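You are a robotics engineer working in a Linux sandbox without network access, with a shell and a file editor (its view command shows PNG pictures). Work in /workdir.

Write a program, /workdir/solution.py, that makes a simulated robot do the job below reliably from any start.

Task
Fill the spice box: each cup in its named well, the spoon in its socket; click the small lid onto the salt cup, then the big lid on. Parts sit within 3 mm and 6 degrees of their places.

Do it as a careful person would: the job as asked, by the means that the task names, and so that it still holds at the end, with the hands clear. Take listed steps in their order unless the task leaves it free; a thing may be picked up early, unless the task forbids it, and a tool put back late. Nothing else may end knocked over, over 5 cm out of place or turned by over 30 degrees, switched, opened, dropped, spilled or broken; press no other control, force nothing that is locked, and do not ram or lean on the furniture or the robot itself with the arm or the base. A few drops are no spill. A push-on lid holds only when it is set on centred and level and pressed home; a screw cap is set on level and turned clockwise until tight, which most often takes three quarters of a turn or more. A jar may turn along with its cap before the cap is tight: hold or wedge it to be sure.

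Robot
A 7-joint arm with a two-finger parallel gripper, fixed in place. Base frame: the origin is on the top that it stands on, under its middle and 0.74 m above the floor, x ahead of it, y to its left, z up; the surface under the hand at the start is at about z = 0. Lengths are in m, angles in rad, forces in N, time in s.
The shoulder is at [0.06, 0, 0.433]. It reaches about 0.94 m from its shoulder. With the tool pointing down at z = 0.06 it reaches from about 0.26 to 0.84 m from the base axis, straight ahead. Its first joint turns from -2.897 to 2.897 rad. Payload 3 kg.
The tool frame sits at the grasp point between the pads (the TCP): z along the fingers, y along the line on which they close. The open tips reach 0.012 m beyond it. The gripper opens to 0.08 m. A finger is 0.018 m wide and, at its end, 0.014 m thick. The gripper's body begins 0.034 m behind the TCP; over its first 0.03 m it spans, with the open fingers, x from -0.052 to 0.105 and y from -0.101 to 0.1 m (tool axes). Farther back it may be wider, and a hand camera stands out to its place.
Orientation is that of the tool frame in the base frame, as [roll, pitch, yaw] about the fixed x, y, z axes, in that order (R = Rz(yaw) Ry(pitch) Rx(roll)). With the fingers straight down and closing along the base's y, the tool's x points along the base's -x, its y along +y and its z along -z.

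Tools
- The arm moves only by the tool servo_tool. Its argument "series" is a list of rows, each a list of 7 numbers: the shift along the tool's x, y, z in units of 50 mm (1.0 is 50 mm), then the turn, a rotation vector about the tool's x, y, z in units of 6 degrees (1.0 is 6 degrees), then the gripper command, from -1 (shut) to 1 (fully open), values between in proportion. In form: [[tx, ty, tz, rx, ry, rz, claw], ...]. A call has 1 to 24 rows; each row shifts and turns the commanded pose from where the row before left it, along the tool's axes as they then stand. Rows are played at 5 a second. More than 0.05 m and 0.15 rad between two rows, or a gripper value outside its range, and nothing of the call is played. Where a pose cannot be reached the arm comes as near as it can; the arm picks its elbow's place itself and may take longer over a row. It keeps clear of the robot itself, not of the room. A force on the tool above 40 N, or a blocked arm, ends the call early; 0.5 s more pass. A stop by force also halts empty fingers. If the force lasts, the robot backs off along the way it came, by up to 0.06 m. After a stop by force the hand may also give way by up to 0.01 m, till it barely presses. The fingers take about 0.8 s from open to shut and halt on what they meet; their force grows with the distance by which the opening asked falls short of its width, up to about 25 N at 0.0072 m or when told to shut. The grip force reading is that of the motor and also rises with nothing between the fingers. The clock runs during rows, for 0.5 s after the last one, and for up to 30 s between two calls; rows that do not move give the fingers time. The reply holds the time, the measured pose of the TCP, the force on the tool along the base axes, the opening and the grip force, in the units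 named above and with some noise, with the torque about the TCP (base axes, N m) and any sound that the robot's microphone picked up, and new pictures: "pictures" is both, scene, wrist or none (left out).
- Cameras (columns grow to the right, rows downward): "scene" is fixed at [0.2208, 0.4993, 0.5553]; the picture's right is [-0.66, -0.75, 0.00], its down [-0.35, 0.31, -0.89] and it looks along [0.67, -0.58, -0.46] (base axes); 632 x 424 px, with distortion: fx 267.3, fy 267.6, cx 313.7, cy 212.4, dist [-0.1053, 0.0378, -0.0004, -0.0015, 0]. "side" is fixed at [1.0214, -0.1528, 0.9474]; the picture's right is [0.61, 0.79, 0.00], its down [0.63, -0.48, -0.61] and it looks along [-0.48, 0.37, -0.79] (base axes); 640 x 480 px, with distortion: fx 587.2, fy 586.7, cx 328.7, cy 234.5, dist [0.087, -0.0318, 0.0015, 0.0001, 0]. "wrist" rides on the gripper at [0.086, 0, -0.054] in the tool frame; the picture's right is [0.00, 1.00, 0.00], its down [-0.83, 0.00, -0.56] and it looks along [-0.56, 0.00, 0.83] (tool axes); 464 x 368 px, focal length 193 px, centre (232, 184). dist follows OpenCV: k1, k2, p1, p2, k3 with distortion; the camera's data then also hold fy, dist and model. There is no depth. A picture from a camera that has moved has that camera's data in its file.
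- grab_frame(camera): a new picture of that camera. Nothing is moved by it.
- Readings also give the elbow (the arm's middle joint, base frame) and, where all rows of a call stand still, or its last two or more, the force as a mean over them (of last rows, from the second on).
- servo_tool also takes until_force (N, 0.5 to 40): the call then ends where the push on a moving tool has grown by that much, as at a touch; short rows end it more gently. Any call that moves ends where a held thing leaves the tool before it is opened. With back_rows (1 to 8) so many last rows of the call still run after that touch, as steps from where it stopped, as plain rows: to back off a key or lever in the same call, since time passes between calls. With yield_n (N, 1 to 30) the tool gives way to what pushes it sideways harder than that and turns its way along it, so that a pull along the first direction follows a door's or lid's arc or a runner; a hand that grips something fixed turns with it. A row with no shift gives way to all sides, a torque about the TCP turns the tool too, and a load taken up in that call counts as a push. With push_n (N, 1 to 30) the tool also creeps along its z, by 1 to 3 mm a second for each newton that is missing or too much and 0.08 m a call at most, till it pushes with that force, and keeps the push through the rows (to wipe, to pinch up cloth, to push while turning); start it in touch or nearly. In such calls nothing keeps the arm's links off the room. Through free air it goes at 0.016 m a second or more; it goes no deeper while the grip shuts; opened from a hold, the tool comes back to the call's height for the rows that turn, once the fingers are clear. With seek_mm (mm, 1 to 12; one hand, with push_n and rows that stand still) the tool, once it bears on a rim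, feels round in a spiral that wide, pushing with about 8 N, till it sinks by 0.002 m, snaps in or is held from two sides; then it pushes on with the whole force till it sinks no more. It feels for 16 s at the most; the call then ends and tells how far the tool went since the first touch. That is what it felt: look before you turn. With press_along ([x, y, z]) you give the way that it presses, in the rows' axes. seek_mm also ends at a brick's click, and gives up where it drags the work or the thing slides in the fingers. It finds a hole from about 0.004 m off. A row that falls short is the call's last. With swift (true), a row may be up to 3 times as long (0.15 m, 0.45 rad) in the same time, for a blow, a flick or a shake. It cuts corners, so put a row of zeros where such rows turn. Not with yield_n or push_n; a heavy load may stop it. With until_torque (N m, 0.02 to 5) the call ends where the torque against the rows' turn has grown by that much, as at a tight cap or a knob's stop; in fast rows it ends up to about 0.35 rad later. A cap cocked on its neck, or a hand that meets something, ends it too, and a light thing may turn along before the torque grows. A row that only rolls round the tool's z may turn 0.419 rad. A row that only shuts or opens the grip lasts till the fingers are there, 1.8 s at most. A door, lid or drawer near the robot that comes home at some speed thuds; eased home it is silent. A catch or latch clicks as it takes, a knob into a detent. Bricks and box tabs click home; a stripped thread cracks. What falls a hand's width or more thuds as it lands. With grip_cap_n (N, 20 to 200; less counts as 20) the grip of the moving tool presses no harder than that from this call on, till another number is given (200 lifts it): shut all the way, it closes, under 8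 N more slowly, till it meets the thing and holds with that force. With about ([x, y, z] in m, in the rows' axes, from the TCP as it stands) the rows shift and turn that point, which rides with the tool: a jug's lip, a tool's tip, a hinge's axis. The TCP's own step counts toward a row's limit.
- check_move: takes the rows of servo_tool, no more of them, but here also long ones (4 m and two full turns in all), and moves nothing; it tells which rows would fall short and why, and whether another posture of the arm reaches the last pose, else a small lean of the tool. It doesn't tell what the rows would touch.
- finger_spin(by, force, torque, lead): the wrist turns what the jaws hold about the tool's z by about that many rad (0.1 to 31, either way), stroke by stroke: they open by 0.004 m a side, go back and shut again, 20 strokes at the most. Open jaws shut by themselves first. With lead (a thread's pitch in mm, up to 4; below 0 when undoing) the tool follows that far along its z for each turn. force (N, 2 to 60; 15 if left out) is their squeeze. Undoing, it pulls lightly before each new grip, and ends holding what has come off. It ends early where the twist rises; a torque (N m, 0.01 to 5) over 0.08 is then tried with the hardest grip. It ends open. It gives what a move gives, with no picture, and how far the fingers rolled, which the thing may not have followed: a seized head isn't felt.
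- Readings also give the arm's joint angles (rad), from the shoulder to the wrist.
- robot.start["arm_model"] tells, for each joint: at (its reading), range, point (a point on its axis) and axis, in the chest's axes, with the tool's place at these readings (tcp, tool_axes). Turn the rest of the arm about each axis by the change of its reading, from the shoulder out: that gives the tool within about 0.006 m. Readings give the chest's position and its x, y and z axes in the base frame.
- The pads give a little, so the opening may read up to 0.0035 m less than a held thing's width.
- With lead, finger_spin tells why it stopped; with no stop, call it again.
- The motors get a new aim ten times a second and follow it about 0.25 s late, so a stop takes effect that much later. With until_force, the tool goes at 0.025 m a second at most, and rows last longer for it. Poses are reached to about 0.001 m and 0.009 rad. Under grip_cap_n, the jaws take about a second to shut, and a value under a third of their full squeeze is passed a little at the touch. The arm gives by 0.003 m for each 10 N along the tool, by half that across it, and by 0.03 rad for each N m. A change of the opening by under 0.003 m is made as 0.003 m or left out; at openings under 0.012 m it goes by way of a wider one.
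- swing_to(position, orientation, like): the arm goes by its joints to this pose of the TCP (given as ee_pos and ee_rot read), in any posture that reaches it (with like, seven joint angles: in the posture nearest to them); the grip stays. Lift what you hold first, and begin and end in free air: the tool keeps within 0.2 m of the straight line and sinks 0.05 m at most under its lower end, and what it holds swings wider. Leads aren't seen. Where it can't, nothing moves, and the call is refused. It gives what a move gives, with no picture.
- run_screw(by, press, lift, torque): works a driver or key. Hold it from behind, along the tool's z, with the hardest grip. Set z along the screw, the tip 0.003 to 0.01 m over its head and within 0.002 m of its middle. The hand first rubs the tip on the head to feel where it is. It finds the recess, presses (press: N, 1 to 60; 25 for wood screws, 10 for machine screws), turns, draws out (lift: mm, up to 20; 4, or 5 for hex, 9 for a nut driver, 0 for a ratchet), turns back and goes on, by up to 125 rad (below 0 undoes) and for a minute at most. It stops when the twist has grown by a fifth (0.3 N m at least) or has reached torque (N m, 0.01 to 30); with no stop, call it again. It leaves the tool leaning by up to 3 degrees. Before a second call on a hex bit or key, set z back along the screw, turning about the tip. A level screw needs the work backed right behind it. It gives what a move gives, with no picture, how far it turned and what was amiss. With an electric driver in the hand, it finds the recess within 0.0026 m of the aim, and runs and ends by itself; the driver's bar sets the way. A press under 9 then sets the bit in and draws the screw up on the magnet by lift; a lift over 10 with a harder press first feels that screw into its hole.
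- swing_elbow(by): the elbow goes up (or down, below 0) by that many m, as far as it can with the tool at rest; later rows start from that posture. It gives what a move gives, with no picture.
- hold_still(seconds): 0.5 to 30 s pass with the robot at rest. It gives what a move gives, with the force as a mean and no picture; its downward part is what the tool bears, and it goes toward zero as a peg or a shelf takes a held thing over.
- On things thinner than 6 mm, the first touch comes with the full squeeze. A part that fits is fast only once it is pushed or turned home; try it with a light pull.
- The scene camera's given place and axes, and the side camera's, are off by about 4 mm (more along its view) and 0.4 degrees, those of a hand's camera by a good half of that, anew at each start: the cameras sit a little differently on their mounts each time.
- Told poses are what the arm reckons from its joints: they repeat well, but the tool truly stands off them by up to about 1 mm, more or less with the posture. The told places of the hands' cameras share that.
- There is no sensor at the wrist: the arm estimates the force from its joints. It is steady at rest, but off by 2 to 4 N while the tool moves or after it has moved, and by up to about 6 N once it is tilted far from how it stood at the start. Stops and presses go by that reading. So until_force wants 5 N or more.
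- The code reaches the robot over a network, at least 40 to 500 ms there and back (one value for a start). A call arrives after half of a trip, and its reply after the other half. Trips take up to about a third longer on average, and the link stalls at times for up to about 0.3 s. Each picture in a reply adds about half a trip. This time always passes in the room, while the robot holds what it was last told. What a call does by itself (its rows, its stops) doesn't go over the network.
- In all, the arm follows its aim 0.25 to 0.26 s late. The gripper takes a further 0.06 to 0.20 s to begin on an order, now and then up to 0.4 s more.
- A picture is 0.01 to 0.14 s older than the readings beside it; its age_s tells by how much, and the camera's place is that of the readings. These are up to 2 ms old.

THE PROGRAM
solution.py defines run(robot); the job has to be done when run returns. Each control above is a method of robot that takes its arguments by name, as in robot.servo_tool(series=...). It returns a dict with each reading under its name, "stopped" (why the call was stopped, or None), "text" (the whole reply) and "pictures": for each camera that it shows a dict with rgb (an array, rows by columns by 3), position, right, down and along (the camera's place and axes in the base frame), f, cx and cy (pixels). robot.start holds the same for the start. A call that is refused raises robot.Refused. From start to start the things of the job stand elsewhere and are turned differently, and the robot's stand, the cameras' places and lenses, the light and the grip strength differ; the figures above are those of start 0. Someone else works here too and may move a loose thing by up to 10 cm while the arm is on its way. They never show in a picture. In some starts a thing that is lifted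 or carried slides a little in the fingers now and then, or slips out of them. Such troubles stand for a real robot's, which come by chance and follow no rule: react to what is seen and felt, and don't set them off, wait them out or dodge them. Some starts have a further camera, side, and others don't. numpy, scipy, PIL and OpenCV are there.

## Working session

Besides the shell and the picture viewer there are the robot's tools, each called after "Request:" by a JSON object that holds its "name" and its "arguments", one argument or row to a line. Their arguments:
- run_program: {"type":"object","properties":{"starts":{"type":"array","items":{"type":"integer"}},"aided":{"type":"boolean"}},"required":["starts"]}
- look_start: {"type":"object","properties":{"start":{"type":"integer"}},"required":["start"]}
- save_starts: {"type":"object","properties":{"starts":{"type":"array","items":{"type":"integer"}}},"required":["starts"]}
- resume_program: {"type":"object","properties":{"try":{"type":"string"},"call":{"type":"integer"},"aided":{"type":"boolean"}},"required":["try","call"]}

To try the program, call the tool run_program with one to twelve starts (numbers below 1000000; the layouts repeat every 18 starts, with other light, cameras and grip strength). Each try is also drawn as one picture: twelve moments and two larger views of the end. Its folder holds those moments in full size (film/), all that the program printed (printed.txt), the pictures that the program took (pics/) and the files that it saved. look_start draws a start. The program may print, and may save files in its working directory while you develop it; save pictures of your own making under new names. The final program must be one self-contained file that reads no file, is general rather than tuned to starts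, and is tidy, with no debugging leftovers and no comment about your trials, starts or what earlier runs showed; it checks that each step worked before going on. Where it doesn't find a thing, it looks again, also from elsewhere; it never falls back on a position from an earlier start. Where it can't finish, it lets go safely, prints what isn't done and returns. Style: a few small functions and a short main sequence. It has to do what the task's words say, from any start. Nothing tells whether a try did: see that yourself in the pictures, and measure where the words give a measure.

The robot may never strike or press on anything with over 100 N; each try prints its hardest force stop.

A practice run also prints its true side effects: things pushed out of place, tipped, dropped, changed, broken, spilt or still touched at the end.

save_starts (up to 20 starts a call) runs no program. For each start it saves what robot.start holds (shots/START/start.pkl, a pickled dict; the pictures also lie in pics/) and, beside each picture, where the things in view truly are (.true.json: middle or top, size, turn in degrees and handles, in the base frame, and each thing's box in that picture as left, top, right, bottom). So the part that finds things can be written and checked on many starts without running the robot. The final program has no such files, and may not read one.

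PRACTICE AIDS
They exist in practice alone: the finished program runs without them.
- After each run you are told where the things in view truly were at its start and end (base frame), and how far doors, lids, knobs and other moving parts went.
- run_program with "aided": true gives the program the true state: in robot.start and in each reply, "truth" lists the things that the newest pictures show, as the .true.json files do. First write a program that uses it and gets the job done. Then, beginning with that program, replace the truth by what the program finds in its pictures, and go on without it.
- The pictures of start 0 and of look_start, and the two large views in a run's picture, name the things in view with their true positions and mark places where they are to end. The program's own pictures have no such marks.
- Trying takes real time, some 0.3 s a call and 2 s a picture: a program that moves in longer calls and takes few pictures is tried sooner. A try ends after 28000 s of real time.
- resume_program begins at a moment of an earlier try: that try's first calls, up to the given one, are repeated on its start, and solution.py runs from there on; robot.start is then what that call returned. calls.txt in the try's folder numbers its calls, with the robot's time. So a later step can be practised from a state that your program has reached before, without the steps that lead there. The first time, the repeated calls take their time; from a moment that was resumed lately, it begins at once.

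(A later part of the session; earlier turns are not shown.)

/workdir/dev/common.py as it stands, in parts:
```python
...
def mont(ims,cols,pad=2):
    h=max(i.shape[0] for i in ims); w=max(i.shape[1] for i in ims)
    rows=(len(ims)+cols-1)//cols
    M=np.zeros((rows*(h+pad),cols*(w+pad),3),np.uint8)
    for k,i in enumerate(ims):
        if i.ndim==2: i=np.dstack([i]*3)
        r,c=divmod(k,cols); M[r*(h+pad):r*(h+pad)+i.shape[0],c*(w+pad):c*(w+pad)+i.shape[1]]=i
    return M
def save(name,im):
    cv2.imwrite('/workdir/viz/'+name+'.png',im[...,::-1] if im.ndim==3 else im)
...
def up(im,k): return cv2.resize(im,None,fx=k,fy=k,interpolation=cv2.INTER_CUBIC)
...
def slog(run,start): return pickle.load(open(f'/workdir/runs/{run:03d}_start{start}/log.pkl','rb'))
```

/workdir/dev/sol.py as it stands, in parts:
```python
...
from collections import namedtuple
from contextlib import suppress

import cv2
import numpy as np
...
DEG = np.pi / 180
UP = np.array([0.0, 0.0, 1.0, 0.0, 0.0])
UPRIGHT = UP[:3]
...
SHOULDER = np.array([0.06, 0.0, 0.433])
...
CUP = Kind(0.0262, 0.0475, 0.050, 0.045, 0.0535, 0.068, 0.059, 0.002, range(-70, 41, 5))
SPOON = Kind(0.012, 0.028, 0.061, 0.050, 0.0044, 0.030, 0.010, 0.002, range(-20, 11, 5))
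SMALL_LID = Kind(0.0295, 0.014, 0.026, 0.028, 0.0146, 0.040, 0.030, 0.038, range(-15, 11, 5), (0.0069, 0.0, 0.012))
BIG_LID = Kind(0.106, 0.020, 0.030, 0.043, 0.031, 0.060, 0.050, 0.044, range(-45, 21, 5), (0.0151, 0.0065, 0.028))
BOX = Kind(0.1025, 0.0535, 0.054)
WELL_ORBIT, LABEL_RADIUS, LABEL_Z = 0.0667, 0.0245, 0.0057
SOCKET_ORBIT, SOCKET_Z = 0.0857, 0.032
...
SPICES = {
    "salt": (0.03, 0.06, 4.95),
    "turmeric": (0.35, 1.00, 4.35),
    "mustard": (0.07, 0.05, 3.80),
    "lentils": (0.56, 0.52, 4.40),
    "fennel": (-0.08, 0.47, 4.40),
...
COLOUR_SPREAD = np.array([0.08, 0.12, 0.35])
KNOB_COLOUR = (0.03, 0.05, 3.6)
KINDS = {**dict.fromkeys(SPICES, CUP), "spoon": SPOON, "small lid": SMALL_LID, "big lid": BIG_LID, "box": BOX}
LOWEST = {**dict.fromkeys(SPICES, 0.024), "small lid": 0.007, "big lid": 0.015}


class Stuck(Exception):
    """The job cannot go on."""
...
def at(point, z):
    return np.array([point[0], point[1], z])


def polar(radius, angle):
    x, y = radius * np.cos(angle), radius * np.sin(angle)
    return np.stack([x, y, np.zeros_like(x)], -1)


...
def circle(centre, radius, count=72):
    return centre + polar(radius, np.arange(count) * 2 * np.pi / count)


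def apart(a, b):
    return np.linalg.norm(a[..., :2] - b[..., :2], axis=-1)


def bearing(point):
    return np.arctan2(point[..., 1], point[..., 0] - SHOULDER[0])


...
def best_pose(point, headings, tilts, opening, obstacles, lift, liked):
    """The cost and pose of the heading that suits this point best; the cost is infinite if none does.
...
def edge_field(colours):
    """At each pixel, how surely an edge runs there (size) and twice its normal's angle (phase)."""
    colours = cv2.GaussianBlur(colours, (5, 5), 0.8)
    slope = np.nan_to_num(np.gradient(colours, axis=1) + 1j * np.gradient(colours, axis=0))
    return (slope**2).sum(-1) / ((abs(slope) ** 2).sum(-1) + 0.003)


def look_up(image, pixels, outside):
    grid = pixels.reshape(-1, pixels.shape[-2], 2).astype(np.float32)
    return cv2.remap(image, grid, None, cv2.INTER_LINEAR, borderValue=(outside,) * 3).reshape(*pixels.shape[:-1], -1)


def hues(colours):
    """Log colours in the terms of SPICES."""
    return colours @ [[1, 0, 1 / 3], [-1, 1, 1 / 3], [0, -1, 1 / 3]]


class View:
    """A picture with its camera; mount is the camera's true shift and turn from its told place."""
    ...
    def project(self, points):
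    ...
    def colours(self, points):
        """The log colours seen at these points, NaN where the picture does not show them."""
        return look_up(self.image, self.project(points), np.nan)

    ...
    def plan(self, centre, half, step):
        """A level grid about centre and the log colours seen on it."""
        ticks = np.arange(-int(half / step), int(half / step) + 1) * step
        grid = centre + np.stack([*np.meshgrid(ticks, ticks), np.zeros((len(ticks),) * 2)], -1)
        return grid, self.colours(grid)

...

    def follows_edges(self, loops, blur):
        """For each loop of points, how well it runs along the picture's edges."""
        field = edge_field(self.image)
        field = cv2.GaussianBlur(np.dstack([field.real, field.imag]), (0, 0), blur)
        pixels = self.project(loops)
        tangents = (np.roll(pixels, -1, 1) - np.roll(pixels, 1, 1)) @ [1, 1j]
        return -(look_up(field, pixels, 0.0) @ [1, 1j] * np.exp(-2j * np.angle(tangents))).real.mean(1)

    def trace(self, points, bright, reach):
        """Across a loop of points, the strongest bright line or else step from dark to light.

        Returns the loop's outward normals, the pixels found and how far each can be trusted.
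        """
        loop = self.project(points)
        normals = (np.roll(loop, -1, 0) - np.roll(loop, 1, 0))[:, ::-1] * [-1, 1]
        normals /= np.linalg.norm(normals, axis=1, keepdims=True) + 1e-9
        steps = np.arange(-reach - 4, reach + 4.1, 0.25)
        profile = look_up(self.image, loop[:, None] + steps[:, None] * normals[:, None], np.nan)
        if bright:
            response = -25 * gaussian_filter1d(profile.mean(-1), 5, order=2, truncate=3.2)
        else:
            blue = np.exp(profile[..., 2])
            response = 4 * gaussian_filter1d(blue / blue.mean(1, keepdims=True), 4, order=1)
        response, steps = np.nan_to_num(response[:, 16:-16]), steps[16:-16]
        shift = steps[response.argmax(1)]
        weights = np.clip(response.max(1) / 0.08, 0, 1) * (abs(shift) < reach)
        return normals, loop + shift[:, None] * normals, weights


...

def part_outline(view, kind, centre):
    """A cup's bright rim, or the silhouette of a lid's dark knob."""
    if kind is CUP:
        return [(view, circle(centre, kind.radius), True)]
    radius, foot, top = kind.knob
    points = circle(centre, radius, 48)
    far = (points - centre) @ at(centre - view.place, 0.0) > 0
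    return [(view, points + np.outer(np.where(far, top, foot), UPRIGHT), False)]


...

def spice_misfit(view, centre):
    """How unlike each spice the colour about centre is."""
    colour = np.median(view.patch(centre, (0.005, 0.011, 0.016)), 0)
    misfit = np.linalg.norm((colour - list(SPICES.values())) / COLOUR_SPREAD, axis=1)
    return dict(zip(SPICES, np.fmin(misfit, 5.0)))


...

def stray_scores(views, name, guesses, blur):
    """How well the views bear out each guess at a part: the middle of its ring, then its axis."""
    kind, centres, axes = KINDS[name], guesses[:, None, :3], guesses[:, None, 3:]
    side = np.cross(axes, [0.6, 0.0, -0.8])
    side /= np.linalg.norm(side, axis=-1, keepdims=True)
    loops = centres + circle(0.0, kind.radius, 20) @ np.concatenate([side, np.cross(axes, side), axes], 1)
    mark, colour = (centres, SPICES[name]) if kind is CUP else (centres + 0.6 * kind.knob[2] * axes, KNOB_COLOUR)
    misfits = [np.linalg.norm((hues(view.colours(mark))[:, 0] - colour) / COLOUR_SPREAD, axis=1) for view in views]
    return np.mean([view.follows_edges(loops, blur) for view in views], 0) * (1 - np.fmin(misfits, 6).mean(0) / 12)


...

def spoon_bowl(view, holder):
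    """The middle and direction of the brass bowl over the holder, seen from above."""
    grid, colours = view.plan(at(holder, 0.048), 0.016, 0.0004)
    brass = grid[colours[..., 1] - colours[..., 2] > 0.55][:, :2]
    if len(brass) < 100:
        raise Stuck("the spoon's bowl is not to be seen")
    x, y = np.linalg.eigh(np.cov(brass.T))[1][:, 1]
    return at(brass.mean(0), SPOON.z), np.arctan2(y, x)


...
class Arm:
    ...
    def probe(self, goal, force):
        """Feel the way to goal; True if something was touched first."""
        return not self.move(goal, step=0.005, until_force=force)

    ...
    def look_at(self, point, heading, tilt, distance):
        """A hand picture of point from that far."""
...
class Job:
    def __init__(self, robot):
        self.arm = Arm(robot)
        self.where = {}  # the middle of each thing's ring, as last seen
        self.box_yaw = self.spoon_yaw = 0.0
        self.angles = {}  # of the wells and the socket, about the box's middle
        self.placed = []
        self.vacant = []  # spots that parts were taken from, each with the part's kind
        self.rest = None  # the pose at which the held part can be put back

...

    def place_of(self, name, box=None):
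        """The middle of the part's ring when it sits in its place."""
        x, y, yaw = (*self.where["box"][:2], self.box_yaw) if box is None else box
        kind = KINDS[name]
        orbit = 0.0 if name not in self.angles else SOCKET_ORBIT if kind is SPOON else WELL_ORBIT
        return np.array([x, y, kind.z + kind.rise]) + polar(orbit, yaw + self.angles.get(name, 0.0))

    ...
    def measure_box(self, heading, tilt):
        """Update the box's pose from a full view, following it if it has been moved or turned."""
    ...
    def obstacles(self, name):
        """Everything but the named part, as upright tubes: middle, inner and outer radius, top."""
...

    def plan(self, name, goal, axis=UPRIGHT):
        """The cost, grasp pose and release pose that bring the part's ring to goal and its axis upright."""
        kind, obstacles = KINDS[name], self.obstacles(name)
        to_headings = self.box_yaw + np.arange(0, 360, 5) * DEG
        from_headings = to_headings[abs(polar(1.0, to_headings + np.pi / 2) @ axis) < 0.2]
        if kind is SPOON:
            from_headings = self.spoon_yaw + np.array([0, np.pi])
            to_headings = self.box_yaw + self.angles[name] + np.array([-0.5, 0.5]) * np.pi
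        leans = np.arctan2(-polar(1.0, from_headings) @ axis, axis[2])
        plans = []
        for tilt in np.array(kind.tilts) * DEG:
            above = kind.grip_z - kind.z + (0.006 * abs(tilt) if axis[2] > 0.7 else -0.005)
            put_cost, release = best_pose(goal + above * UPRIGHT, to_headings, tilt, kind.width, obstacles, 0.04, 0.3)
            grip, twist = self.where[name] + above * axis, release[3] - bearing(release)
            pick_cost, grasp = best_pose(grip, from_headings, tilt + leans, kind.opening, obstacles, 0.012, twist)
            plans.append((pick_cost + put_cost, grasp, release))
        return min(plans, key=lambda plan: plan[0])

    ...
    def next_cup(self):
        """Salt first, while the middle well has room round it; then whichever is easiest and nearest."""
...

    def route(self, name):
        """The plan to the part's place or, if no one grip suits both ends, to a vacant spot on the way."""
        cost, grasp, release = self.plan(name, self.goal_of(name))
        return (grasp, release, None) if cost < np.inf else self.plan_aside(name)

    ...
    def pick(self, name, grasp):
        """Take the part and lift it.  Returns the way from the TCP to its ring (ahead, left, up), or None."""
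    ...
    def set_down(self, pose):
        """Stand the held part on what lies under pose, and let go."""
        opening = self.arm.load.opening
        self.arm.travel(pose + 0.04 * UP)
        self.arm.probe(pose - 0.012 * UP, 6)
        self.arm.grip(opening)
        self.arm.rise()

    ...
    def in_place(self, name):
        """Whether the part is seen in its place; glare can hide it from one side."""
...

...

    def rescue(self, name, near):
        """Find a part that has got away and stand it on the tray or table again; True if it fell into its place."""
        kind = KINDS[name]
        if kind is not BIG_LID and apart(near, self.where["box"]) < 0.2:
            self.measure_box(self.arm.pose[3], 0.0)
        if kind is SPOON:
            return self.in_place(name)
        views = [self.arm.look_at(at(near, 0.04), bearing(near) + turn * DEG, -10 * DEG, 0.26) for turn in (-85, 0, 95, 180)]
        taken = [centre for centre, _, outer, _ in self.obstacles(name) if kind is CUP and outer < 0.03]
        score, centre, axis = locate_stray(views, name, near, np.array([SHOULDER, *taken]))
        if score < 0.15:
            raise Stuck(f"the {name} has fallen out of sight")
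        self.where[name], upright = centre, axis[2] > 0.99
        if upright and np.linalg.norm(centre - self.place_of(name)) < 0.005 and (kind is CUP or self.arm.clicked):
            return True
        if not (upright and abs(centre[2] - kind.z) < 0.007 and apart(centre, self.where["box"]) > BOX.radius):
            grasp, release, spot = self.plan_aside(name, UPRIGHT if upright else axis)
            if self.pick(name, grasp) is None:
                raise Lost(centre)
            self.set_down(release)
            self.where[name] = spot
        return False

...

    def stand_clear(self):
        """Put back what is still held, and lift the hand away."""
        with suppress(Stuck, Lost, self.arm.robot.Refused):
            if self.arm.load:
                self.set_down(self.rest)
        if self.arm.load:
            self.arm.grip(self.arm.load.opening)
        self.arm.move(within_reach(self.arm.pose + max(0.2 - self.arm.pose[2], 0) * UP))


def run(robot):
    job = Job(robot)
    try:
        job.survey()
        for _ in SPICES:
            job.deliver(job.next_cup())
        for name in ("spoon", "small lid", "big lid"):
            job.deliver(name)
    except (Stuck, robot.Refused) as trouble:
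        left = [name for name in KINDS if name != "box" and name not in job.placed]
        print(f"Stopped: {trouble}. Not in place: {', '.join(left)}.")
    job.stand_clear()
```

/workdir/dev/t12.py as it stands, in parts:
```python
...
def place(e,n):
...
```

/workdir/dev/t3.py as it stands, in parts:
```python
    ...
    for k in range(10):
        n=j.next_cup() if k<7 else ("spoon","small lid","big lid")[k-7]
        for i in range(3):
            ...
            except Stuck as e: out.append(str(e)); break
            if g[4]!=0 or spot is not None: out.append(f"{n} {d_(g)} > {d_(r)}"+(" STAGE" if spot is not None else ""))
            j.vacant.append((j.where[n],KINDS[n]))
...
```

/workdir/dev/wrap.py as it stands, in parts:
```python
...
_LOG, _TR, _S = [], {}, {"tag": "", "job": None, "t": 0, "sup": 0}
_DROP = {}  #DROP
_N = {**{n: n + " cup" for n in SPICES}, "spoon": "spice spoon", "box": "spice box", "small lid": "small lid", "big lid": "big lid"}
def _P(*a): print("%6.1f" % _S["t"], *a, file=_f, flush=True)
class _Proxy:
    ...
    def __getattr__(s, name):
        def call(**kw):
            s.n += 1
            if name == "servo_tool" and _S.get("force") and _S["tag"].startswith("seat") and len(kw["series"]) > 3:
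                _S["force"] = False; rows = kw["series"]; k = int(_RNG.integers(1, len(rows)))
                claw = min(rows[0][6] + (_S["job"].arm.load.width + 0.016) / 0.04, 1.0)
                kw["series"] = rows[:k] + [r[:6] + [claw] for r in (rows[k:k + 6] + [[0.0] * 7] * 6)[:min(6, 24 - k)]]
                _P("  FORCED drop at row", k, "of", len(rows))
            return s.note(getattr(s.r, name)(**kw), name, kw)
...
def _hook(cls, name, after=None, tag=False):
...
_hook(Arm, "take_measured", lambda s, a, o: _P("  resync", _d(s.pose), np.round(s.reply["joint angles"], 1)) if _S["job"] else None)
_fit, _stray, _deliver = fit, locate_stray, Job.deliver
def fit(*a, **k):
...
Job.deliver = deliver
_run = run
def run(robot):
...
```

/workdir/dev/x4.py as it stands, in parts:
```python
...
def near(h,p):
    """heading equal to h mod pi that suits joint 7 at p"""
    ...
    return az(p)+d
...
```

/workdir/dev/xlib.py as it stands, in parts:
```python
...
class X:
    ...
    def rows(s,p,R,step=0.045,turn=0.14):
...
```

View /workdir/viz/a.png

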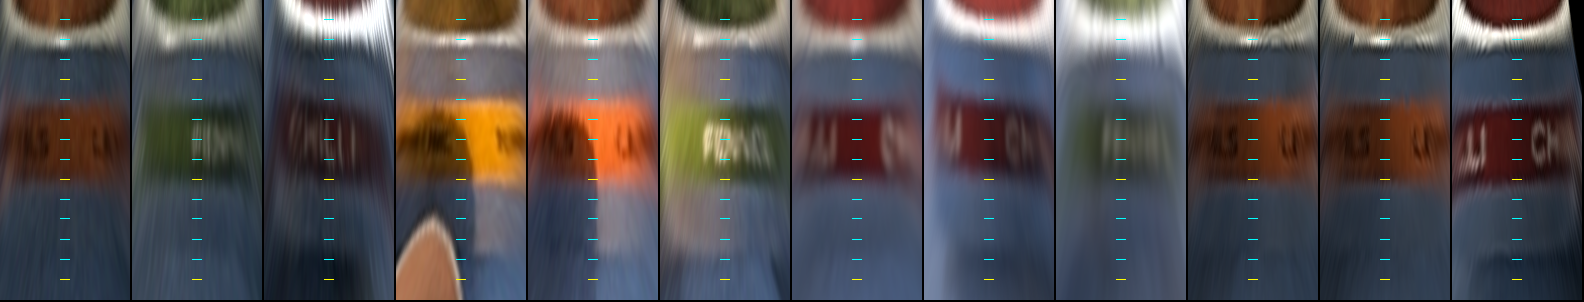

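```bash
cd /workdir/dev; python3 - <<'E'
s=open('sol.py').read()
def rep(a,b,n=1):
    global s
    assert s.count(a)==n,(a,s.count(a))
    s=s.replace(a,b)
a=s.index('    def follows_edges'); b=s.index('    def trace')
s=s[:a]+'''    def follows_edges(self, arcs, blur):
        """For each arc of points, how well it runs along the picture's edges."""
        field = edge_field(self.image)
        field = cv2.GaussianBlur(np.dstack([field.real, field.imag]), (0, 0), blur)
        pixels = self.project(arcs)
        tangents = np.gradient(pixels, axis=-2) @ [1, 1j]
        return -(look_up(field, pixels, 0.0) @ [1, 1j] * np.exp(-2j * np.angle(tangents))).real.mean(-1)

'''+s[b:]
a=s.index('def stray_scores'); b=s.index('def spoon_bowl')
s=s[:a]+'''def stray_scores(view, name, guesses, blur):
    """How well the view bears out each guess at a part: the middle of its ring, then its axis."""
    kind, centres, axes = KINDS[name], guesses[:, None, :3], guesses[:, None, 3:]
    sight = unit(view.place - centres)
    side = unit(np.cross(axes, sight))
    frame = np.concatenate([np.cross(side, axes), side, axes], 1)
    arc = polar(1.0, np.linspace(-1.25, 1.25, 6))
    if kind is CUP:
        arcs = [kind.radius * arc - depth * UPRIGHT for depth in (0.0, *BAND, CUP_LENGTH)]
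        arcs += [np.linspace([0.003, y, -0.004], [0.003, y, -0.037], 6) for y in (-0.027, 0.027)]
        marks, colour = np.vstack([kind.radius * arc[1:5] - np.mean(BAND) * UPRIGHT, -0.008 * UPRIGHT]), SPICES[name]
    else:
        arcs = [kind.radius * arc, -kind.knob[0] * arc + kind.knob[2] * UPRIGHT]
        marks, colour = np.outer([0.5, 0.9], kind.knob[2] * UPRIGHT), KNOB_COLOUR
    far_end = centres - kind.radius * arc @ frame - CUP_LENGTH * axes * ((sight * axes).sum(-1, keepdims=True) < 0)
    edges = np.mean([view.follows_edges(points, blur) for points in [far_end, *(centres + arc @ frame for arc in arcs)]], 0)
    misfits = np.linalg.norm((hues(view.colours(centres + marks @ frame)) - colour) / COLOUR_SPREAD * [1, 1, 0.5], axis=-1)
    return edges * (1 - np.sort(np.fmin(misfits, 6))[:, :2].mean(1) / 12)


def locate_stray(views, name, near, reach, taken):
    """The score, middle and axis of a fallen part within reach of near, away from the taken points."""
    random, kind = np.random.default_rng(0), KINDS[name]
    half = (CUP_LENGTH if kind is CUP else kind.z - 0.004) / 2

    def underside(axes):
        return kind.radius * np.hypot(axes[:, 0], axes[:, 1]) + half * abs(axes[:, 2])

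    def rate(guesses, blur):
        middles, axes = guesses[:, :3], unit(guesses[:, 3:])
        free = (np.linalg.norm(middles[:, None] - taken, axis=-1) > 0.04).all(1) & (middles[:, 2] > underside(axes) - 0.002)
        rings = np.hstack([middles + half * axes, axes])
        return free * np.mean([stray_scores(view, name, rings, blur * np.sqrt(kind.radius / CUP.radius)) for view in views], 0)

    best = []
    for corner in np.mgrid[-reach:reach:reach / 2, -reach:reach:reach / 2].reshape(2, -1).T:
        axes = unit(UPRIGHT + random.normal(size=(30000, 3)) * random.uniform(0, 1.5 if kind is CUP else 0.3, (30000, 1)))
        spots = near[:2] + corner + random.uniform(0, reach / 2, (30000, 2))
        guesses = np.column_stack([spots, underside(axes) + 0.06 * random.random(30000) ** 3, axes])
        best.append(guesses[np.argsort(rate(guesses, 3.0))[-30:]])
    best = np.vstack(best)
    for size in 0.8 ** np.arange(10):
        guesses = best[:, None] + size * random.uniform(-1, 1, (len(best), 50, 6)) * np.repeat([0.006, 0.007 / kind.radius], 3)
        guesses[:, 0] = best
        scores = rate(guesses.reshape(-1, 6), 0.7 + 2 * size).reshape(-1, 50)
        best = guesses[np.arange(len(best)), scores.argmax(1)]
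    middle, axis = best[scores.max(1).argmax()].reshape(2, 3)
    return scores.max(), middle + half * unit(axis), unit(axis)


'''+s[b:]
rep('''def bearing(point):''','''def unit(vectors):
    return vectors / np.linalg.norm(vectors, axis=-1, keepdims=True)


def bearing(point):''')
rep('WELL_ORBIT, LABEL_RADIUS','CUP_LENGTH, BAND = 0.041, (0.012, 0.0275)  # from the rim to the foot, and to the edges of the coloured band\nWELL_ORBIT, LABEL_RADIUS')
rep('LOWEST = {**dict.fromkeys(SPICES, 0.024), "small lid": 0.007, "big lid": 0.015}\n','')
open('sol.py','w').write(s)
E
cat > t15.py <<'E'
from common import *
from sol import *
import sol,sys,time
from multiprocessing import Pool
N = {**{n: n + " cup" for n in SPICES}, "small lid": "small lid", "big lid": "big lid"}
def sets(run,s):
    out=[];cur=[]
    for e in slog(run,s):
        if e.get('pictures') and 'wrist' in e['pictures']:
            if e['tag'].startswith('rescue') and '/' not in e['tag']:
                cur.append(e)
                if len(cur)==4: out.append(cur); cur=[]
            else: cur=[]
    return out
def draw(v,kind,c,a):
    im=up(v.picture['rgb'],2); side=unit(np.cross(a,[0.6,0,-0.8])); F=np.array([side,np.cross(a,side),a])
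    for d,col in ((0,(255,0,0)),(0.041,(0,255,0))) if kind is CUP else ((0,(255,0,0)),):
        for p in v.project(c-d*a+circle(0.0,kind.radius,24)@F): cv2.circle(im,tuple(((p+.5)*2-.5).round().astype(int).tolist()),1,col,-1)
    u=v.project((c-0.02*a)[None])[0]*2
    return cv2.getRectSubPix(im,(150,150),tuple(map(float,u)))
def one(a):
    run,s,k=a; E=sets(run,s)[k]; e=E[-1]; n=e['tag'][7:]
    views=[View(x['pictures']['wrist'],x['mount'],235) for x in E]
    j=Job.__new__(Job); j.where=e['where']; j.box_yaw=e['yaw']; j.angles=e['angles']; j.placed=e['placed']
    T=e['truth'][N[n]]; near=np.array(T['centre'])+[0.03,-0.04,0]
    taken=[at(c,top-0.024) for c,_,o,top in j.obstacles(n) if KINDS[n] is CUP and o<0.035]
    t=time.time(); sc,c,ax=locate_stray(views,n,near,0.1,np.array([SHOULDER,*taken]))
    mid=c-ax*(0.0215 if KINDS[n] is CUP else 0)
    print(a,n,'score %.2f'%sc,'err',((mid-T['centre'])*1000).round(0),'lean %.0f'%np.degrees(np.arccos(ax[2])),'true',T['tilt'],'%.0fs'%(time.time()-t),flush=True)
    return [draw(v,KINDS[n],c,ax) for v in views]
if __name__=='__main__':
    cv2.setNumThreads(1)
    C=eval(sys.argv[1]) if len(sys.argv)>1 else [(16,15,0),(16,15,1),(16,7,1),(16,7,2),(16,5,0),(16,3,0),(16,12,0),(16,8,0),(15,13,0),(12,13,0),(15,14,0),(15,14,1)]
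    with Pool(min(6,os.cpu_count())) as p: R=p.map(one,C)
    save('a',mont(sum(R,[]),12))
E
nproc; OMP_NUM_THREADS=1 OPENBLAS_NUM_THREADS=1 python3 t15.py
```

```text
2
(16, 7, 1) salt score 0.43 err [-6. 45. 22.] lean 30 true 72 33s
(16, 15, 0) salt score 0.50 err [-30. -43.  29.] lean 15 true 77 33s
(16, 7, 2) salt score 0.42 err [-7. 46. 22.] lean 30 true 71 33s
(16, 15, 1) salt score 0.50 err [-28. -51.  30.] lean 13 true 77 34s
(16, 12, 0) turmeric score 0.63 err [ 1. -0. -4.] lean 14 true 0 35s
(16, 5, 0) salt score 0.46 err [-1.  0. -1.] lean 24 true 25 36s
(16, 8, 0) salt score 0.68 err [-3. -4. -2.] lean 14 true 0 35s
(16, 3, 0) lentils score 0.58 err [-2.  1.  1.] lean 118 true 59 35s
(15, 14, 0) big lid score 0.59 err [1. 1. 0.] lean 1 true 0 14s
(15, 14, 1) big lid score 0.60 err [0. 1. 0.] lean 1 true 0 13s
(15, 13, 0) mustard score 0.72 err [ 2. -2. -2.] lean 169 true 0 30s
(12, 13, 0) fennel score 0.66 err [ 2. -0. -3.] lean 14 true 0 26s
```

```bash
cd /workdir/dev; python3 - <<'E'
s=open('sol.py').read()
def rep(a,b,n=1):
    global s
    assert s.count(a)==n,(a,s.count(a))
    s=s.replace(a,b)
rep("grid = pixels.reshape(-1, pixels.shape[-2], 2).astype(np.float32)","grid = pixels.reshape(len(pixels), -1, 2).astype(np.float32)")
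rep('''    def follows_edges(''','''    def hide(self, centre, radius):
        """Blank out a level disc."""
        corners = self.project(circle(centre, radius, 24)).round().astype(np.int32)
        cv2.fillConvexPoly(self.image, corners, (np.nan,) * 3)

    def follows_edges(''')
a=s.index('def stray_scores'); b=s.index('def locate_stray')
s=s[:a]+'''def stray_scores(view, name, guesses, blur):
    """How well the view bears out each guess at a part: the middle of its ring, then its axis."""
    kind, centres, axes = KINDS[name], guesses[:, None, :3], guesses[:, None, 3:]
    sight = unit(view.place - centres)
    facing, side = (sight * axes).sum(-1), unit(np.cross(axes, sight))
    frame = np.concatenate([np.cross(side, axes), side, axes], 1)

    def misfit(marks, colour):
        misfits = (hues(view.colours(centres + marks @ frame)) - colour) / COLOUR_SPREAD * [1, 1, 0.5]
        return np.sort(np.fmin(np.linalg.norm(misfits, axis=-1), 6))[:, :2].mean(1, keepdims=True)

    arc = polar(1.0, np.linspace(-1.25, 1.25, 6))
    if kind is CUP:
        ring = kind.radius * arc
        arcs = [ring, -ring, ring - CUP_LENGTH * UPRIGHT, -ring - CUP_LENGTH * UPRIGHT, *(ring - depth * UPRIGHT for depth in BAND)]
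        arcs += [np.linspace([0.003, y, -0.004], [0.003, y, -0.037], 6) for y in (-0.027, 0.027)]
        flank = np.clip(2.5 * np.sqrt(1 - facing**2) - 0.5, 0, 1)
        up, down = np.maximum(flank, facing > 0), np.maximum(flank, facing < 0)
        weights = np.hstack([up, facing > 0, down, facing < 0, flank, flank, flank, flank])
        band = misfit(ring[1:5] - np.mean(BAND) * UPRIGHT, SPICES[name])
        spice = np.where(facing > 0, misfit(-0.4 * ring[1:5] - 0.006 * UPRIGHT, SPICES[name]), 4)
        colour = band + (spice - band) * facing**2
    else:
        arcs, weights = [kind.radius * arc, -kind.radius * arc, kind.knob[2] * UPRIGHT - kind.knob[0] * arc], np.ones((1, 3))
        colour = misfit(np.outer([0.5, 0.9], kind.knob[2] * UPRIGHT), KNOB_COLOUR)
    edges = view.follows_edges(centres[:, None] + np.array(arcs) @ frame[:, None], blur)
    return (edges * weights).sum(1) / (weights.sum(1) + 0.5) * (1 - colour[:, 0] / 10)


'''+s[b:]
open('sol.py','w').write(s)
t=open('t15.py').read()
t=t.replace("    t=time.time(); sc","""    for v in views:
        for o,kd in KINDS.items():
            if o!=n and kd in (CUP,SMALL_LID): v.hide(j.place_of(o) if o in j.placed else j.where[o],kd.radius+0.001)
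    t=time.time(); sc""").replace("views=[View(x['pictures']['wrist'],x['mount'],235) for x in E]","views=[View(x['pictures']['wrist'],x['mount'],235) for x in E]")
open('t15.py','w').write(t)
E
OMP_NUM_THREADS=1 OPENBLAS_NUM_THREADS=1 python3 t15.py
```

```text
(16, 7, 1) salt score 0.32 err [-2.  4. -6.] lean 35 true 72 35s
(16, 15, 0) salt score 0.23 err [-2. -4. -2.] lean 22 true 77 36s
(16, 7, 2) salt score 0.31 err [-2.  4. -8.] lean 34 true 71 35s
(16, 15, 1) salt score 0.21 err [  1.  -4. -16.] lean 4 true 77 35s
(16, 5, 0) salt score 0.34 err [-0.  0. -2.] lean 24 true 25 35s
(16, 12, 0) turmeric score 0.63 err [ 0. -2. -6.] lean 7 true 0 35s
(16, 3, 0) lentils score 0.50 err [ 0. -0. -2.] lean 61 true 59 36s
(16, 8, 0) salt score 0.63 err [-2. -2. -2.] lean 7 true 0 37s
(15, 14, 0) big lid score 0.50 err [1. 1. 0.] lean 1 true 0 14s
(15, 14, 1) big lid score 0.51 err [0. 1. 0.] lean 1 true 0 14s
(15, 13, 0) mustard score 0.67 err [-0. -2. -6.] lean 2 true 0 37s
(12, 13, 0) fennel score 0.67 err [ 0.  0. -3.] lean 7 true 0 36s
```

View /workdir/viz/a.png

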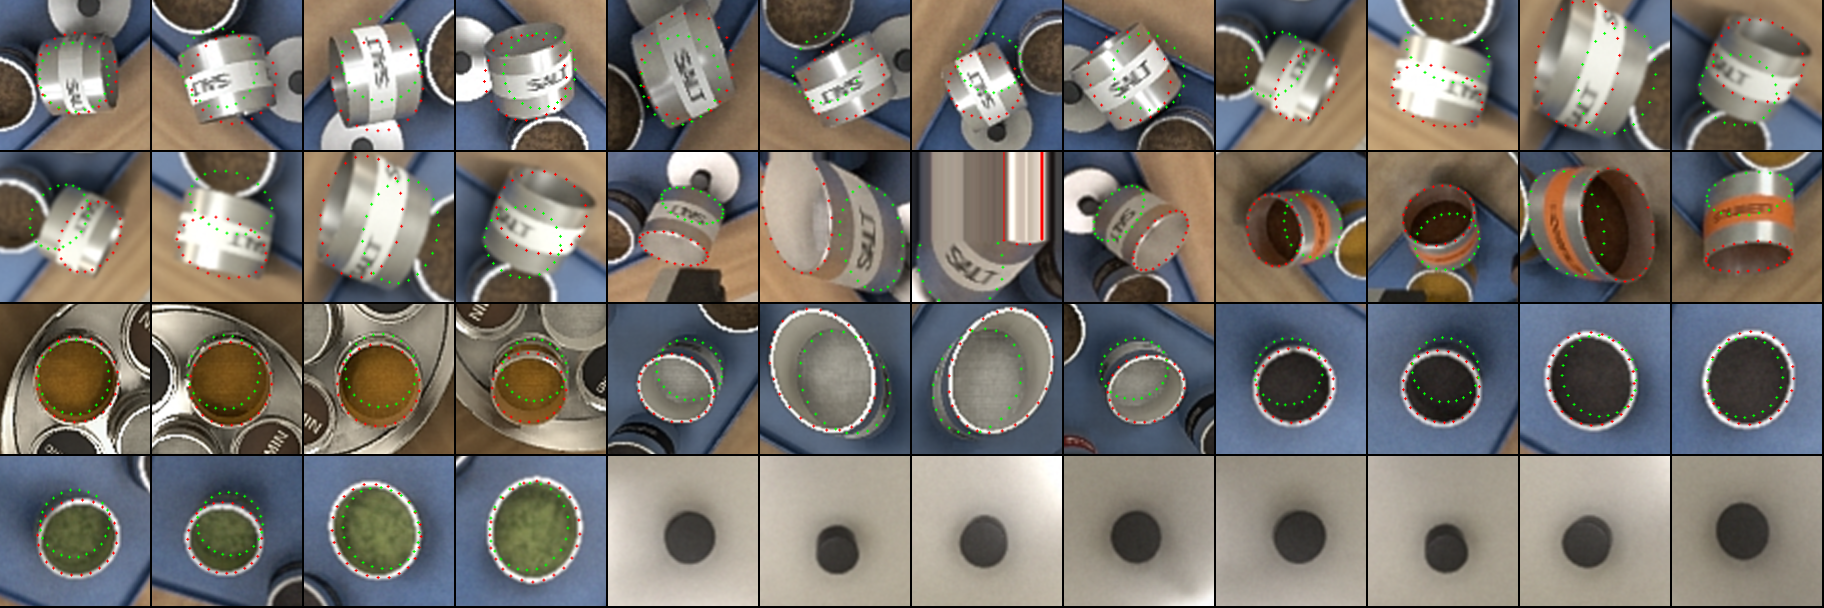

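```bash
cd /workdir/dev; cat > t16.py <<'E'
from t15 import *
ims=[]
for a in [(16,15,0),(16,7,1),(16,7,2)]:
    E=sets(*a[:2])[a[2]]; e=E[-1]; n='salt'
    views=[View(x['pictures']['wrist'],x['mount'],235) for x in E]
    T=e['truth'][N[n]]; rng=np.random.default_rng(0)
    ang=rng.uniform(0,6.3,4000); lean=np.radians(T['tilt']); ax=polar(np.sin(lean),ang)+np.cos(lean)*UPRIGHT*rng.choice([-1,1],(4000,1))
    G=np.hstack([T['centre']+0.0215*ax+rng.normal(size=(4000,3))*0.001,ax])
    for blur in (3,1.5,0.8):
        S=np.array([stray_scores(v,n,G,blur) for v in views]); k=S.mean(0).argmax(); print(a,blur,S[:,k].round(2),G[k])
    for v in views:
        c,ax_=G[k,:3],G[k,3:]
        im=up(v.picture['rgb'],4); side=unit(np.cross(ax_,[0.6,0,-0.8])); F=np.array([side,np.cross(ax_,side),ax_])
        for d,col in ((0,(255,0,0)),(0.012,(255,255,0)),(0.0275,(255,255,0)),(0.041,(0,255,0))):
            for p in v.project(c-d*ax_+circle(0.0,0.0268,30)@F): cv2.circle(im,tuple(((p+.5)*4-.5).round().astype(int).tolist()),1,col,-1)
        ims.append(cv2.getRectSubPix(im,(280,280),tuple(map(float,v.project((c-0.02*ax_)[None])[0]*4))))
save('a',mont(ims[:8],4))
E
python3 t16.py
```

```text
(16, 15, 0) 3 [0.1  0.1  0.15 0.14] [0.4056 0.2606 0.0388 0.5608 0.7968 0.225 ]
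(16, 15, 0) 1.5 [0.23 0.27 0.3  0.32] [0.4055 0.2616 0.0411 0.548  0.8057 0.225 ]
(16, 15, 0) 0.8 [0.35 0.37 0.41 0.45] [0.405  0.2614 0.0393 0.5447 0.8079 0.225 ]
(16, 7, 1) 3 [0.12 0.11 0.16 0.18] [ 0.2019 -0.4307  0.0486  0.3166 -0.8968  0.309 ]
(16, 7, 1) 1.5 [0.27 0.14 0.33 0.34] [ 0.2003 -0.4311  0.0487  0.242  -0.9197  0.309 ]
(16, 7, 1) 0.8 [0.37 0.22 0.44 0.45] [ 0.2003 -0.4311  0.0487  0.242  -0.9197  0.309 ]
(16, 7, 2) 3 [0.13 0.12 0.16 0.18] [ 0.2006 -0.4314  0.0469  0.2699 -0.9062  0.3256]
(16, 7, 2) 1.5 [0.28 0.25 0.3  0.32] [ 0.2006 -0.4314  0.0469  0.2699 -0.9062  0.3256]
(16, 7, 2) 0.8 [0.38 0.34 0.4  0.41] [ 0.2006 -0.4314  0.0469  0.2699 -0.9062  0.3256]
```

View /workdir/viz/a.png

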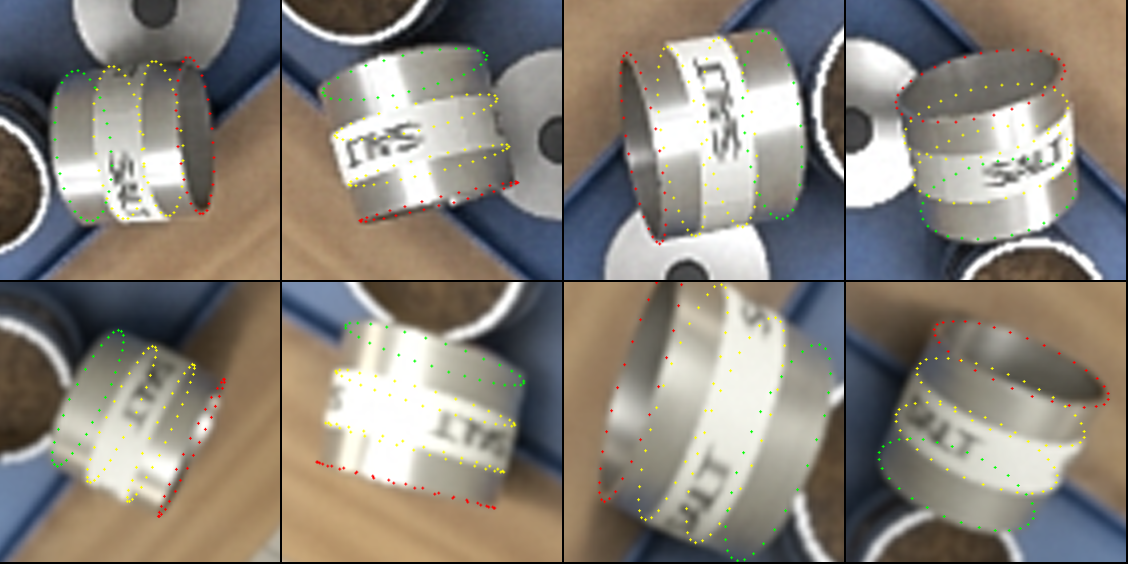

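```bash
cd /workdir/dev; python3 - <<'E'
s=open('sol.py').read()
def rep(a,b,n=1):
    global s
    assert s.count(a)==n,(a,s.count(a))
    s=s.replace(a,b)
a=s.index('def part_outline'); b=s.index('def spice_misfit')
s=s[:a]+'''def part_outline(view, kind, centre, axis):
    """A cup's bright rim, or the silhouette of a lid's dark knob."""
    side = unit(np.cross([0, 1, 0], axis))
    frame = np.array([side, np.cross(unit(axis), side), unit(axis)])
    if kind is CUP:
        return view, centre + circle(0.0, kind.radius) @ frame, True
    radius, foot, top = kind.knob
    points = circle(0.0, radius, 48) @ frame
    return view, centre + points + np.outer(np.where(points @ (centre - view.place) > 0, top, foot), frame[2]), False


def fit_part(view, kind, guess, spread):
    return fit(lambda centre: [part_outline(view, kind, centre, UPRIGHT)], guess, spread)


def fit_stray(views, kind, centre, axis):
    """The middle and axis of a part that leans a little at most, more exactly."""
    spread = np.repeat([0.005, 0.15 if kind is CUP else 0.001], 3)
    values, _ = fit(lambda v: [part_outline(view, kind, v[:3], v[3:]) for view in views], [*centre, *axis], spread)
    return values[:3], unit(values[3:])


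'''+s[b:]
a=s.index('    best = []\n    for corner'); b=s.index('    for size in 0.8')
s=s[:a]+'''    best, count = [], 30000
    for share in np.arange(14) / 14:
        leans = (share + random.random(count) / 14) ** 1.2 * (np.pi if kind is CUP else 0.7)
        axes = polar(np.sin(leans), random.uniform(0, 2 * np.pi, count)) + np.outer(np.cos(leans), UPRIGHT)
        spots = near[:2] + random.uniform(-reach, reach, (count, 2))
        guesses = np.column_stack([spots, underside(axes) + 0.06 * random.random(count) ** 3, axes])
        best.append(guesses[np.argsort(rate(guesses, 2.5))[-30:]])
    best = np.vstack(best)
'''+s[b:]
rep("0.7 + 2 * size","0.6 + 1.5 * size")
a=s.index('    def plan(self, name, goal'); b=s.index('    def route(')
s=s[:a]+'''    def plan(self, name, goal, axis=UPRIGHT, slant=0.0):
        """The cost, grasp pose and release pose that bring the part's ring to goal and its axis up to that slant."""
        kind, obstacles = KINDS[name], self.obstacles(name)
        to_headings = self.box_yaw + np.arange(0, 360, 5) * DEG
        from_headings = to_headings[abs(polar(1.0, to_headings + np.pi / 2) @ axis) < 0.15]
        if kind is SPOON:
            from_headings = self.spoon_yaw + np.array([0, np.pi])
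            to_headings = self.box_yaw + self.angles[name] + np.array([-0.5, 0.5]) * np.pi
        leans = np.arctan2(-polar(1.0, from_headings) @ axis, axis[2])
        leans -= np.clip(leans, -slant, slant)
        plans = []
        for tilt in np.array(kind.tilts) * DEG:
            above = kind.grip_z - kind.z + (0.006 * abs(tilt) if axis[2] > 0.7 else -0.005)
            put_cost, release = best_pose(goal + above * UPRIGHT, to_headings, tilt, kind.width, obstacles, 0.04, 0.3)
            grip, twist = self.where[name] + above * axis, release[3] - bearing(release)
            pick_cost, grasp = best_pose(grip, from_headings, tilt + leans, kind.opening, obstacles, 0.012, twist)
            plans.append((pick_cost + put_cost, grasp, release))
        return min(plans, key=lambda plan: plan[0])

    def goal_of(self, name):
        """Where the part's ring is let go; the spoon slides down the last of its socket by itself."""
        return self.place_of(name) + [0, 0, 0.015 * (name == "spoon")]

    def effort(self, name):
        """Fallen parts come first, then the easiest and nearest, which clear the way for the rest."""
        if name in self.lost:
            return 0.0
        return min(self.plan(name, self.goal_of(name))[0], 10) + 20 * apart(self.where[name], self.where["box"])

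    def plan_aside(self, name, axis=UPRIGHT):
        """The grasp pose, release pose and spot for standing the part on a vacant spot.

        A cup rocks upright from a small slant by itself; an upturned one is laid on its side first.
        """
        kind = KINDS[name]
        others = np.array([centre for centre, *_ in self.obstacles(name)])
        spots = [spot for spot, suits in self.vacant if suits is kind and apart(others, spot).min() > kind.radius + 0.04]
        spots.sort(key=lambda spot: abs(apart(spot, SHOULDER) - 0.5))
        for slant, spot in product((0, 25, 90) if axis[2] < -0.4 else (0, 25), spots):
            cost, grasp, release = self.plan(name, spot, axis, slant * DEG)
            if cost < np.inf:
                return grasp, release, spot
        raise Stuck(f"the {name} is out of the hand's reach")

'''+s[b:]
rep('from contextlib import suppress\n','from contextlib import suppress\nfrom itertools import product\n')
rep('''        self.placed = []
''','''        self.placed = []
        self.lost = {}  # for each part that has got away, about where
''')
rep('''    def place_of(self''','''    def locate(self, name, near):
        """The middle of the ring and the axis of a part that has got away near this point."""
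        kind = KINDS[name]
        others = [(centre, radius) for centre, _, radius, _ in self.obstacles(name) if radius < 0.04]
        taken = np.array([SHOULDER, *(centre - 0.02 * UPRIGHT for centre, _ in others if kind is CUP)])
        for centre in (near, *circle(near, 0.16, 6)):
            for reach, distance in ((0.1, 0.26), (0.018, 0.16 + kind.radius)):
                views = [self.arm.look_at(at(centre, 0.04), bearing(centre) + turn * DEG, 0.0, distance) for turn in (-85, 0, 95, 180)]
                for view, (other, radius) in product(views, others):
                    view.hide(other, radius)
                score, ring, axis = locate_stray(views, name, centre, reach, taken)
                centre = ring - 0.02 * axis
            if score > 0.25:
                return fit_stray(views, kind, ring, axis) if axis[2] > 0.9 else (ring, axis)
        raise Stuck(f"the {name} has fallen out of sight")

    def place_of(self''')
a=s.index('    def rescue(self'); b=s.index('    def stand_clear')
s=s[:a]+'''    def rescue(self, name):
        """Find a part that has got away and stand it on the tray or table again; True if it fell into its place."""
        kind = KINDS[name]
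        if kind is not BIG_LID and apart(self.lost[name], self.where["box"]) < 0.2:
            self.measure_box(self.arm.pose[3], 0.0)
        if kind is SPOON:
            del self.lost[name]
            return self.in_place(name)
        centre, axis = self.locate(name, self.lost[name])
        self.where[name] = self.lost[name] = centre
        upright = axis[2] > 0.995
        if upright and np.linalg.norm(centre - self.place_of(name)) < 0.004 and (kind is CUP or self.arm.clicked):
            return True
        if upright and abs(centre[2] - kind.z) < 0.006 and apart(centre, self.where["box"]) > BOX.radius:
            del self.lost[name]
            return False
        grasp, release, spot = self.plan_aside(name, UPRIGHT if upright else axis)
        if self.pick(name, grasp) is not None:
            self.set_down(release)
            self.where[name] = self.lost[name] = spot
        return False

    def deliver(self, *names):
        """Bring these parts to their places, starting over whenever a step does not work.

        A part that gives trouble again and again waits until the others are out of its way.
        """
        tries, self.arm.clicked = dict.fromkeys(names, 0), False
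        while tries:
            name = min(tries, key=lambda name: (tries[name] // 5, self.effort(name)))
            tries[name] += 1
            try:
                if self.rescue(name) if name in self.lost else self.bring(name, tries[name] - 1):
                    self.placed.append(name)
                    del tries[name]
            except Lost as loss:
                self.lost[name] = loss.args[0]
            except Stuck:
                if self.arm.load or len(tries) == 1 or tries[name] > 5:
                    raise
                tries[name] = 5
            if tries.get(name, 0) >= 15:
                raise Stuck(f"the {name} does not go into its place")

'''+s[b:]
rep('''        for _ in SPICES:
            job.deliver(job.next_cup())
''','''        job.deliver(*SPICES)
''')
rep("self.arm.probe(pose - 0.012 * UP, 6)","self.arm.probe(pose - 0.016 * UP, 6)")
open('sol.py','w').write(s)

w=open('wrap.py').read()
a=w.index('_fit, _stray, _deliver'); b=w.index('_run = run')
w=w[:a]+'''_fit, _stray, _bring = fit, locate_stray, Job.bring
def fit(*a, **k):
    out = _fit(*a, **k); _S["sup"] = out[1]; return out
def _stray_line(tag, name, c, ax):
    t = _TR.get(_N[name], {"centre": [0, 0, 0]}); off = {CUP: -0.0215, SMALL_LID: 0.001, BIG_LID: 0.004}[KINDS[name]]
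    _P("  " + tag, name, c, "err", ((c + off * ax - t["centre"]) * 1000).round(0), "lean %.0f true %s" % (np.degrees(np.arccos(min(ax[2], 1))), t.get("tilt")))
def locate_stray(views, name, near, reach, taken):
    out = _stray(views, name, near, reach, taken); _stray_line("stray %.2f" % out[0], name, out[1], out[2]); return out
_hook(Job, "locate", lambda s, a, o: _stray_line("STRAY", a[0], *o), True)
def bring(self, name, attempt):
    _S["part"] = name; _S["force"] = attempt == 0 and _RNG.random() < _DROP.get(name, _DROP.get("cup", 0) if name in SPICES else 0)
    return _bring(self, name, attempt)
Job.bring = bring
'''+w[b:]
w=w.replace('''(rows[k:k + 6] + [[0.0] * 7] * 6)[:min(6, 24 - k)]]''','''(rows[k:k + 1] + [[0.0] * 7] * 6)[:min(4, 24 - k)]]''').replace("k = int(_RNG.integers(1, len(rows)))","k = int(_RNG.integers(len(rows) // 4 + 1, min(len(rows), 21)))")
open('wrap.py','w').write(w)
t=open('t3.py').read()
t=t.replace('j.next_cup() if k<7','min([n for n in SPICES if n not in j.placed],key=j.effort) if k<7').replace("            if g[4]!=0 or spot is not None:","            if n=='salt': out.append('salt#%d cost %.1f'%(k,j.plan(n,j.goal_of(n))[0]))\n            if spot is not None:")
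open('t3.py','w').write(t)
E
python3 t3.py | cut -c1-150;  OMP_NUM_THREADS=1 OPENBLAS_NUM_THREADS=1 python3 t15.py "[(16,15,0),(16,15,1),(16,7,1),(16,7,2),(16,5,0),(16,3,0)]"
```

```text
0 8.5 salt#3 cost 0.1
1 8.8 salt#3 cost 0.1
2 9.0 salt#3 cost 0.0 | fennel h+173 t+35 r0.149 > h +16 t+35 r0.360 STAGE
3 8.7 salt#4 cost 2.2
4 9.9 salt#2 cost 0.0 | fennel h +15 t +0 r0.271 > h +15 t +0 r0.351 STAGE | fennel h +15 t +0 r0.351 > h +15 t +0 r0.351 STAGE | fennel h +15 t +0 r0
5 8.8 salt#3 cost 0.0
6 8.9 salt#3 cost 0.0 | fennel h+172 t+35 r0.149 > h +15 t+35 r0.360 STAGE
7 8.6 salt#3 cost 0.0
8 8.6 salt#3 cost 0.0
9 8.4 salt#3 cost 0.0 | fennel h +43 t-45 r0.157 > h +70 t-45 r0.331 STAGE
10 8.4 salt#3 cost 0.0
11 8.7 salt#3 cost 0.1 | fennel h+176 t+35 r0.149 > h +19 t+35 r0.360 STAGE
12 8.5 salt#4 cost 2.3
13 8.8 salt#4 cost 2.9
14 8.7 salt#3 cost 0.0
15 8.3 salt#3 cost 0.0
16 8.6 salt#3 cost 0.1
17 8.7 salt#3 cost 0.0
(16, 15, 1) salt score 0.22 err [  1.  -3. -16.] lean 2 true 77 31s
(16, 15, 0) salt score 0.24 err [-1. -4. -3.] lean 23 true 77 31s
(16, 7, 1) salt score 0.39 err [ 1. -1.  1.] lean 71 true 72 31s
(16, 7, 2) salt score 0.38 err [ 1. -0. -0.] lean 70 true 71 31s
(16, 5, 0) salt score 0.36 err [-0.  0. -2.] lean 24 true 25 33s
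(16, 3, 0) lentils score 0.52 err [ 0. -0. -1.] lean 62 true 59 33s
```

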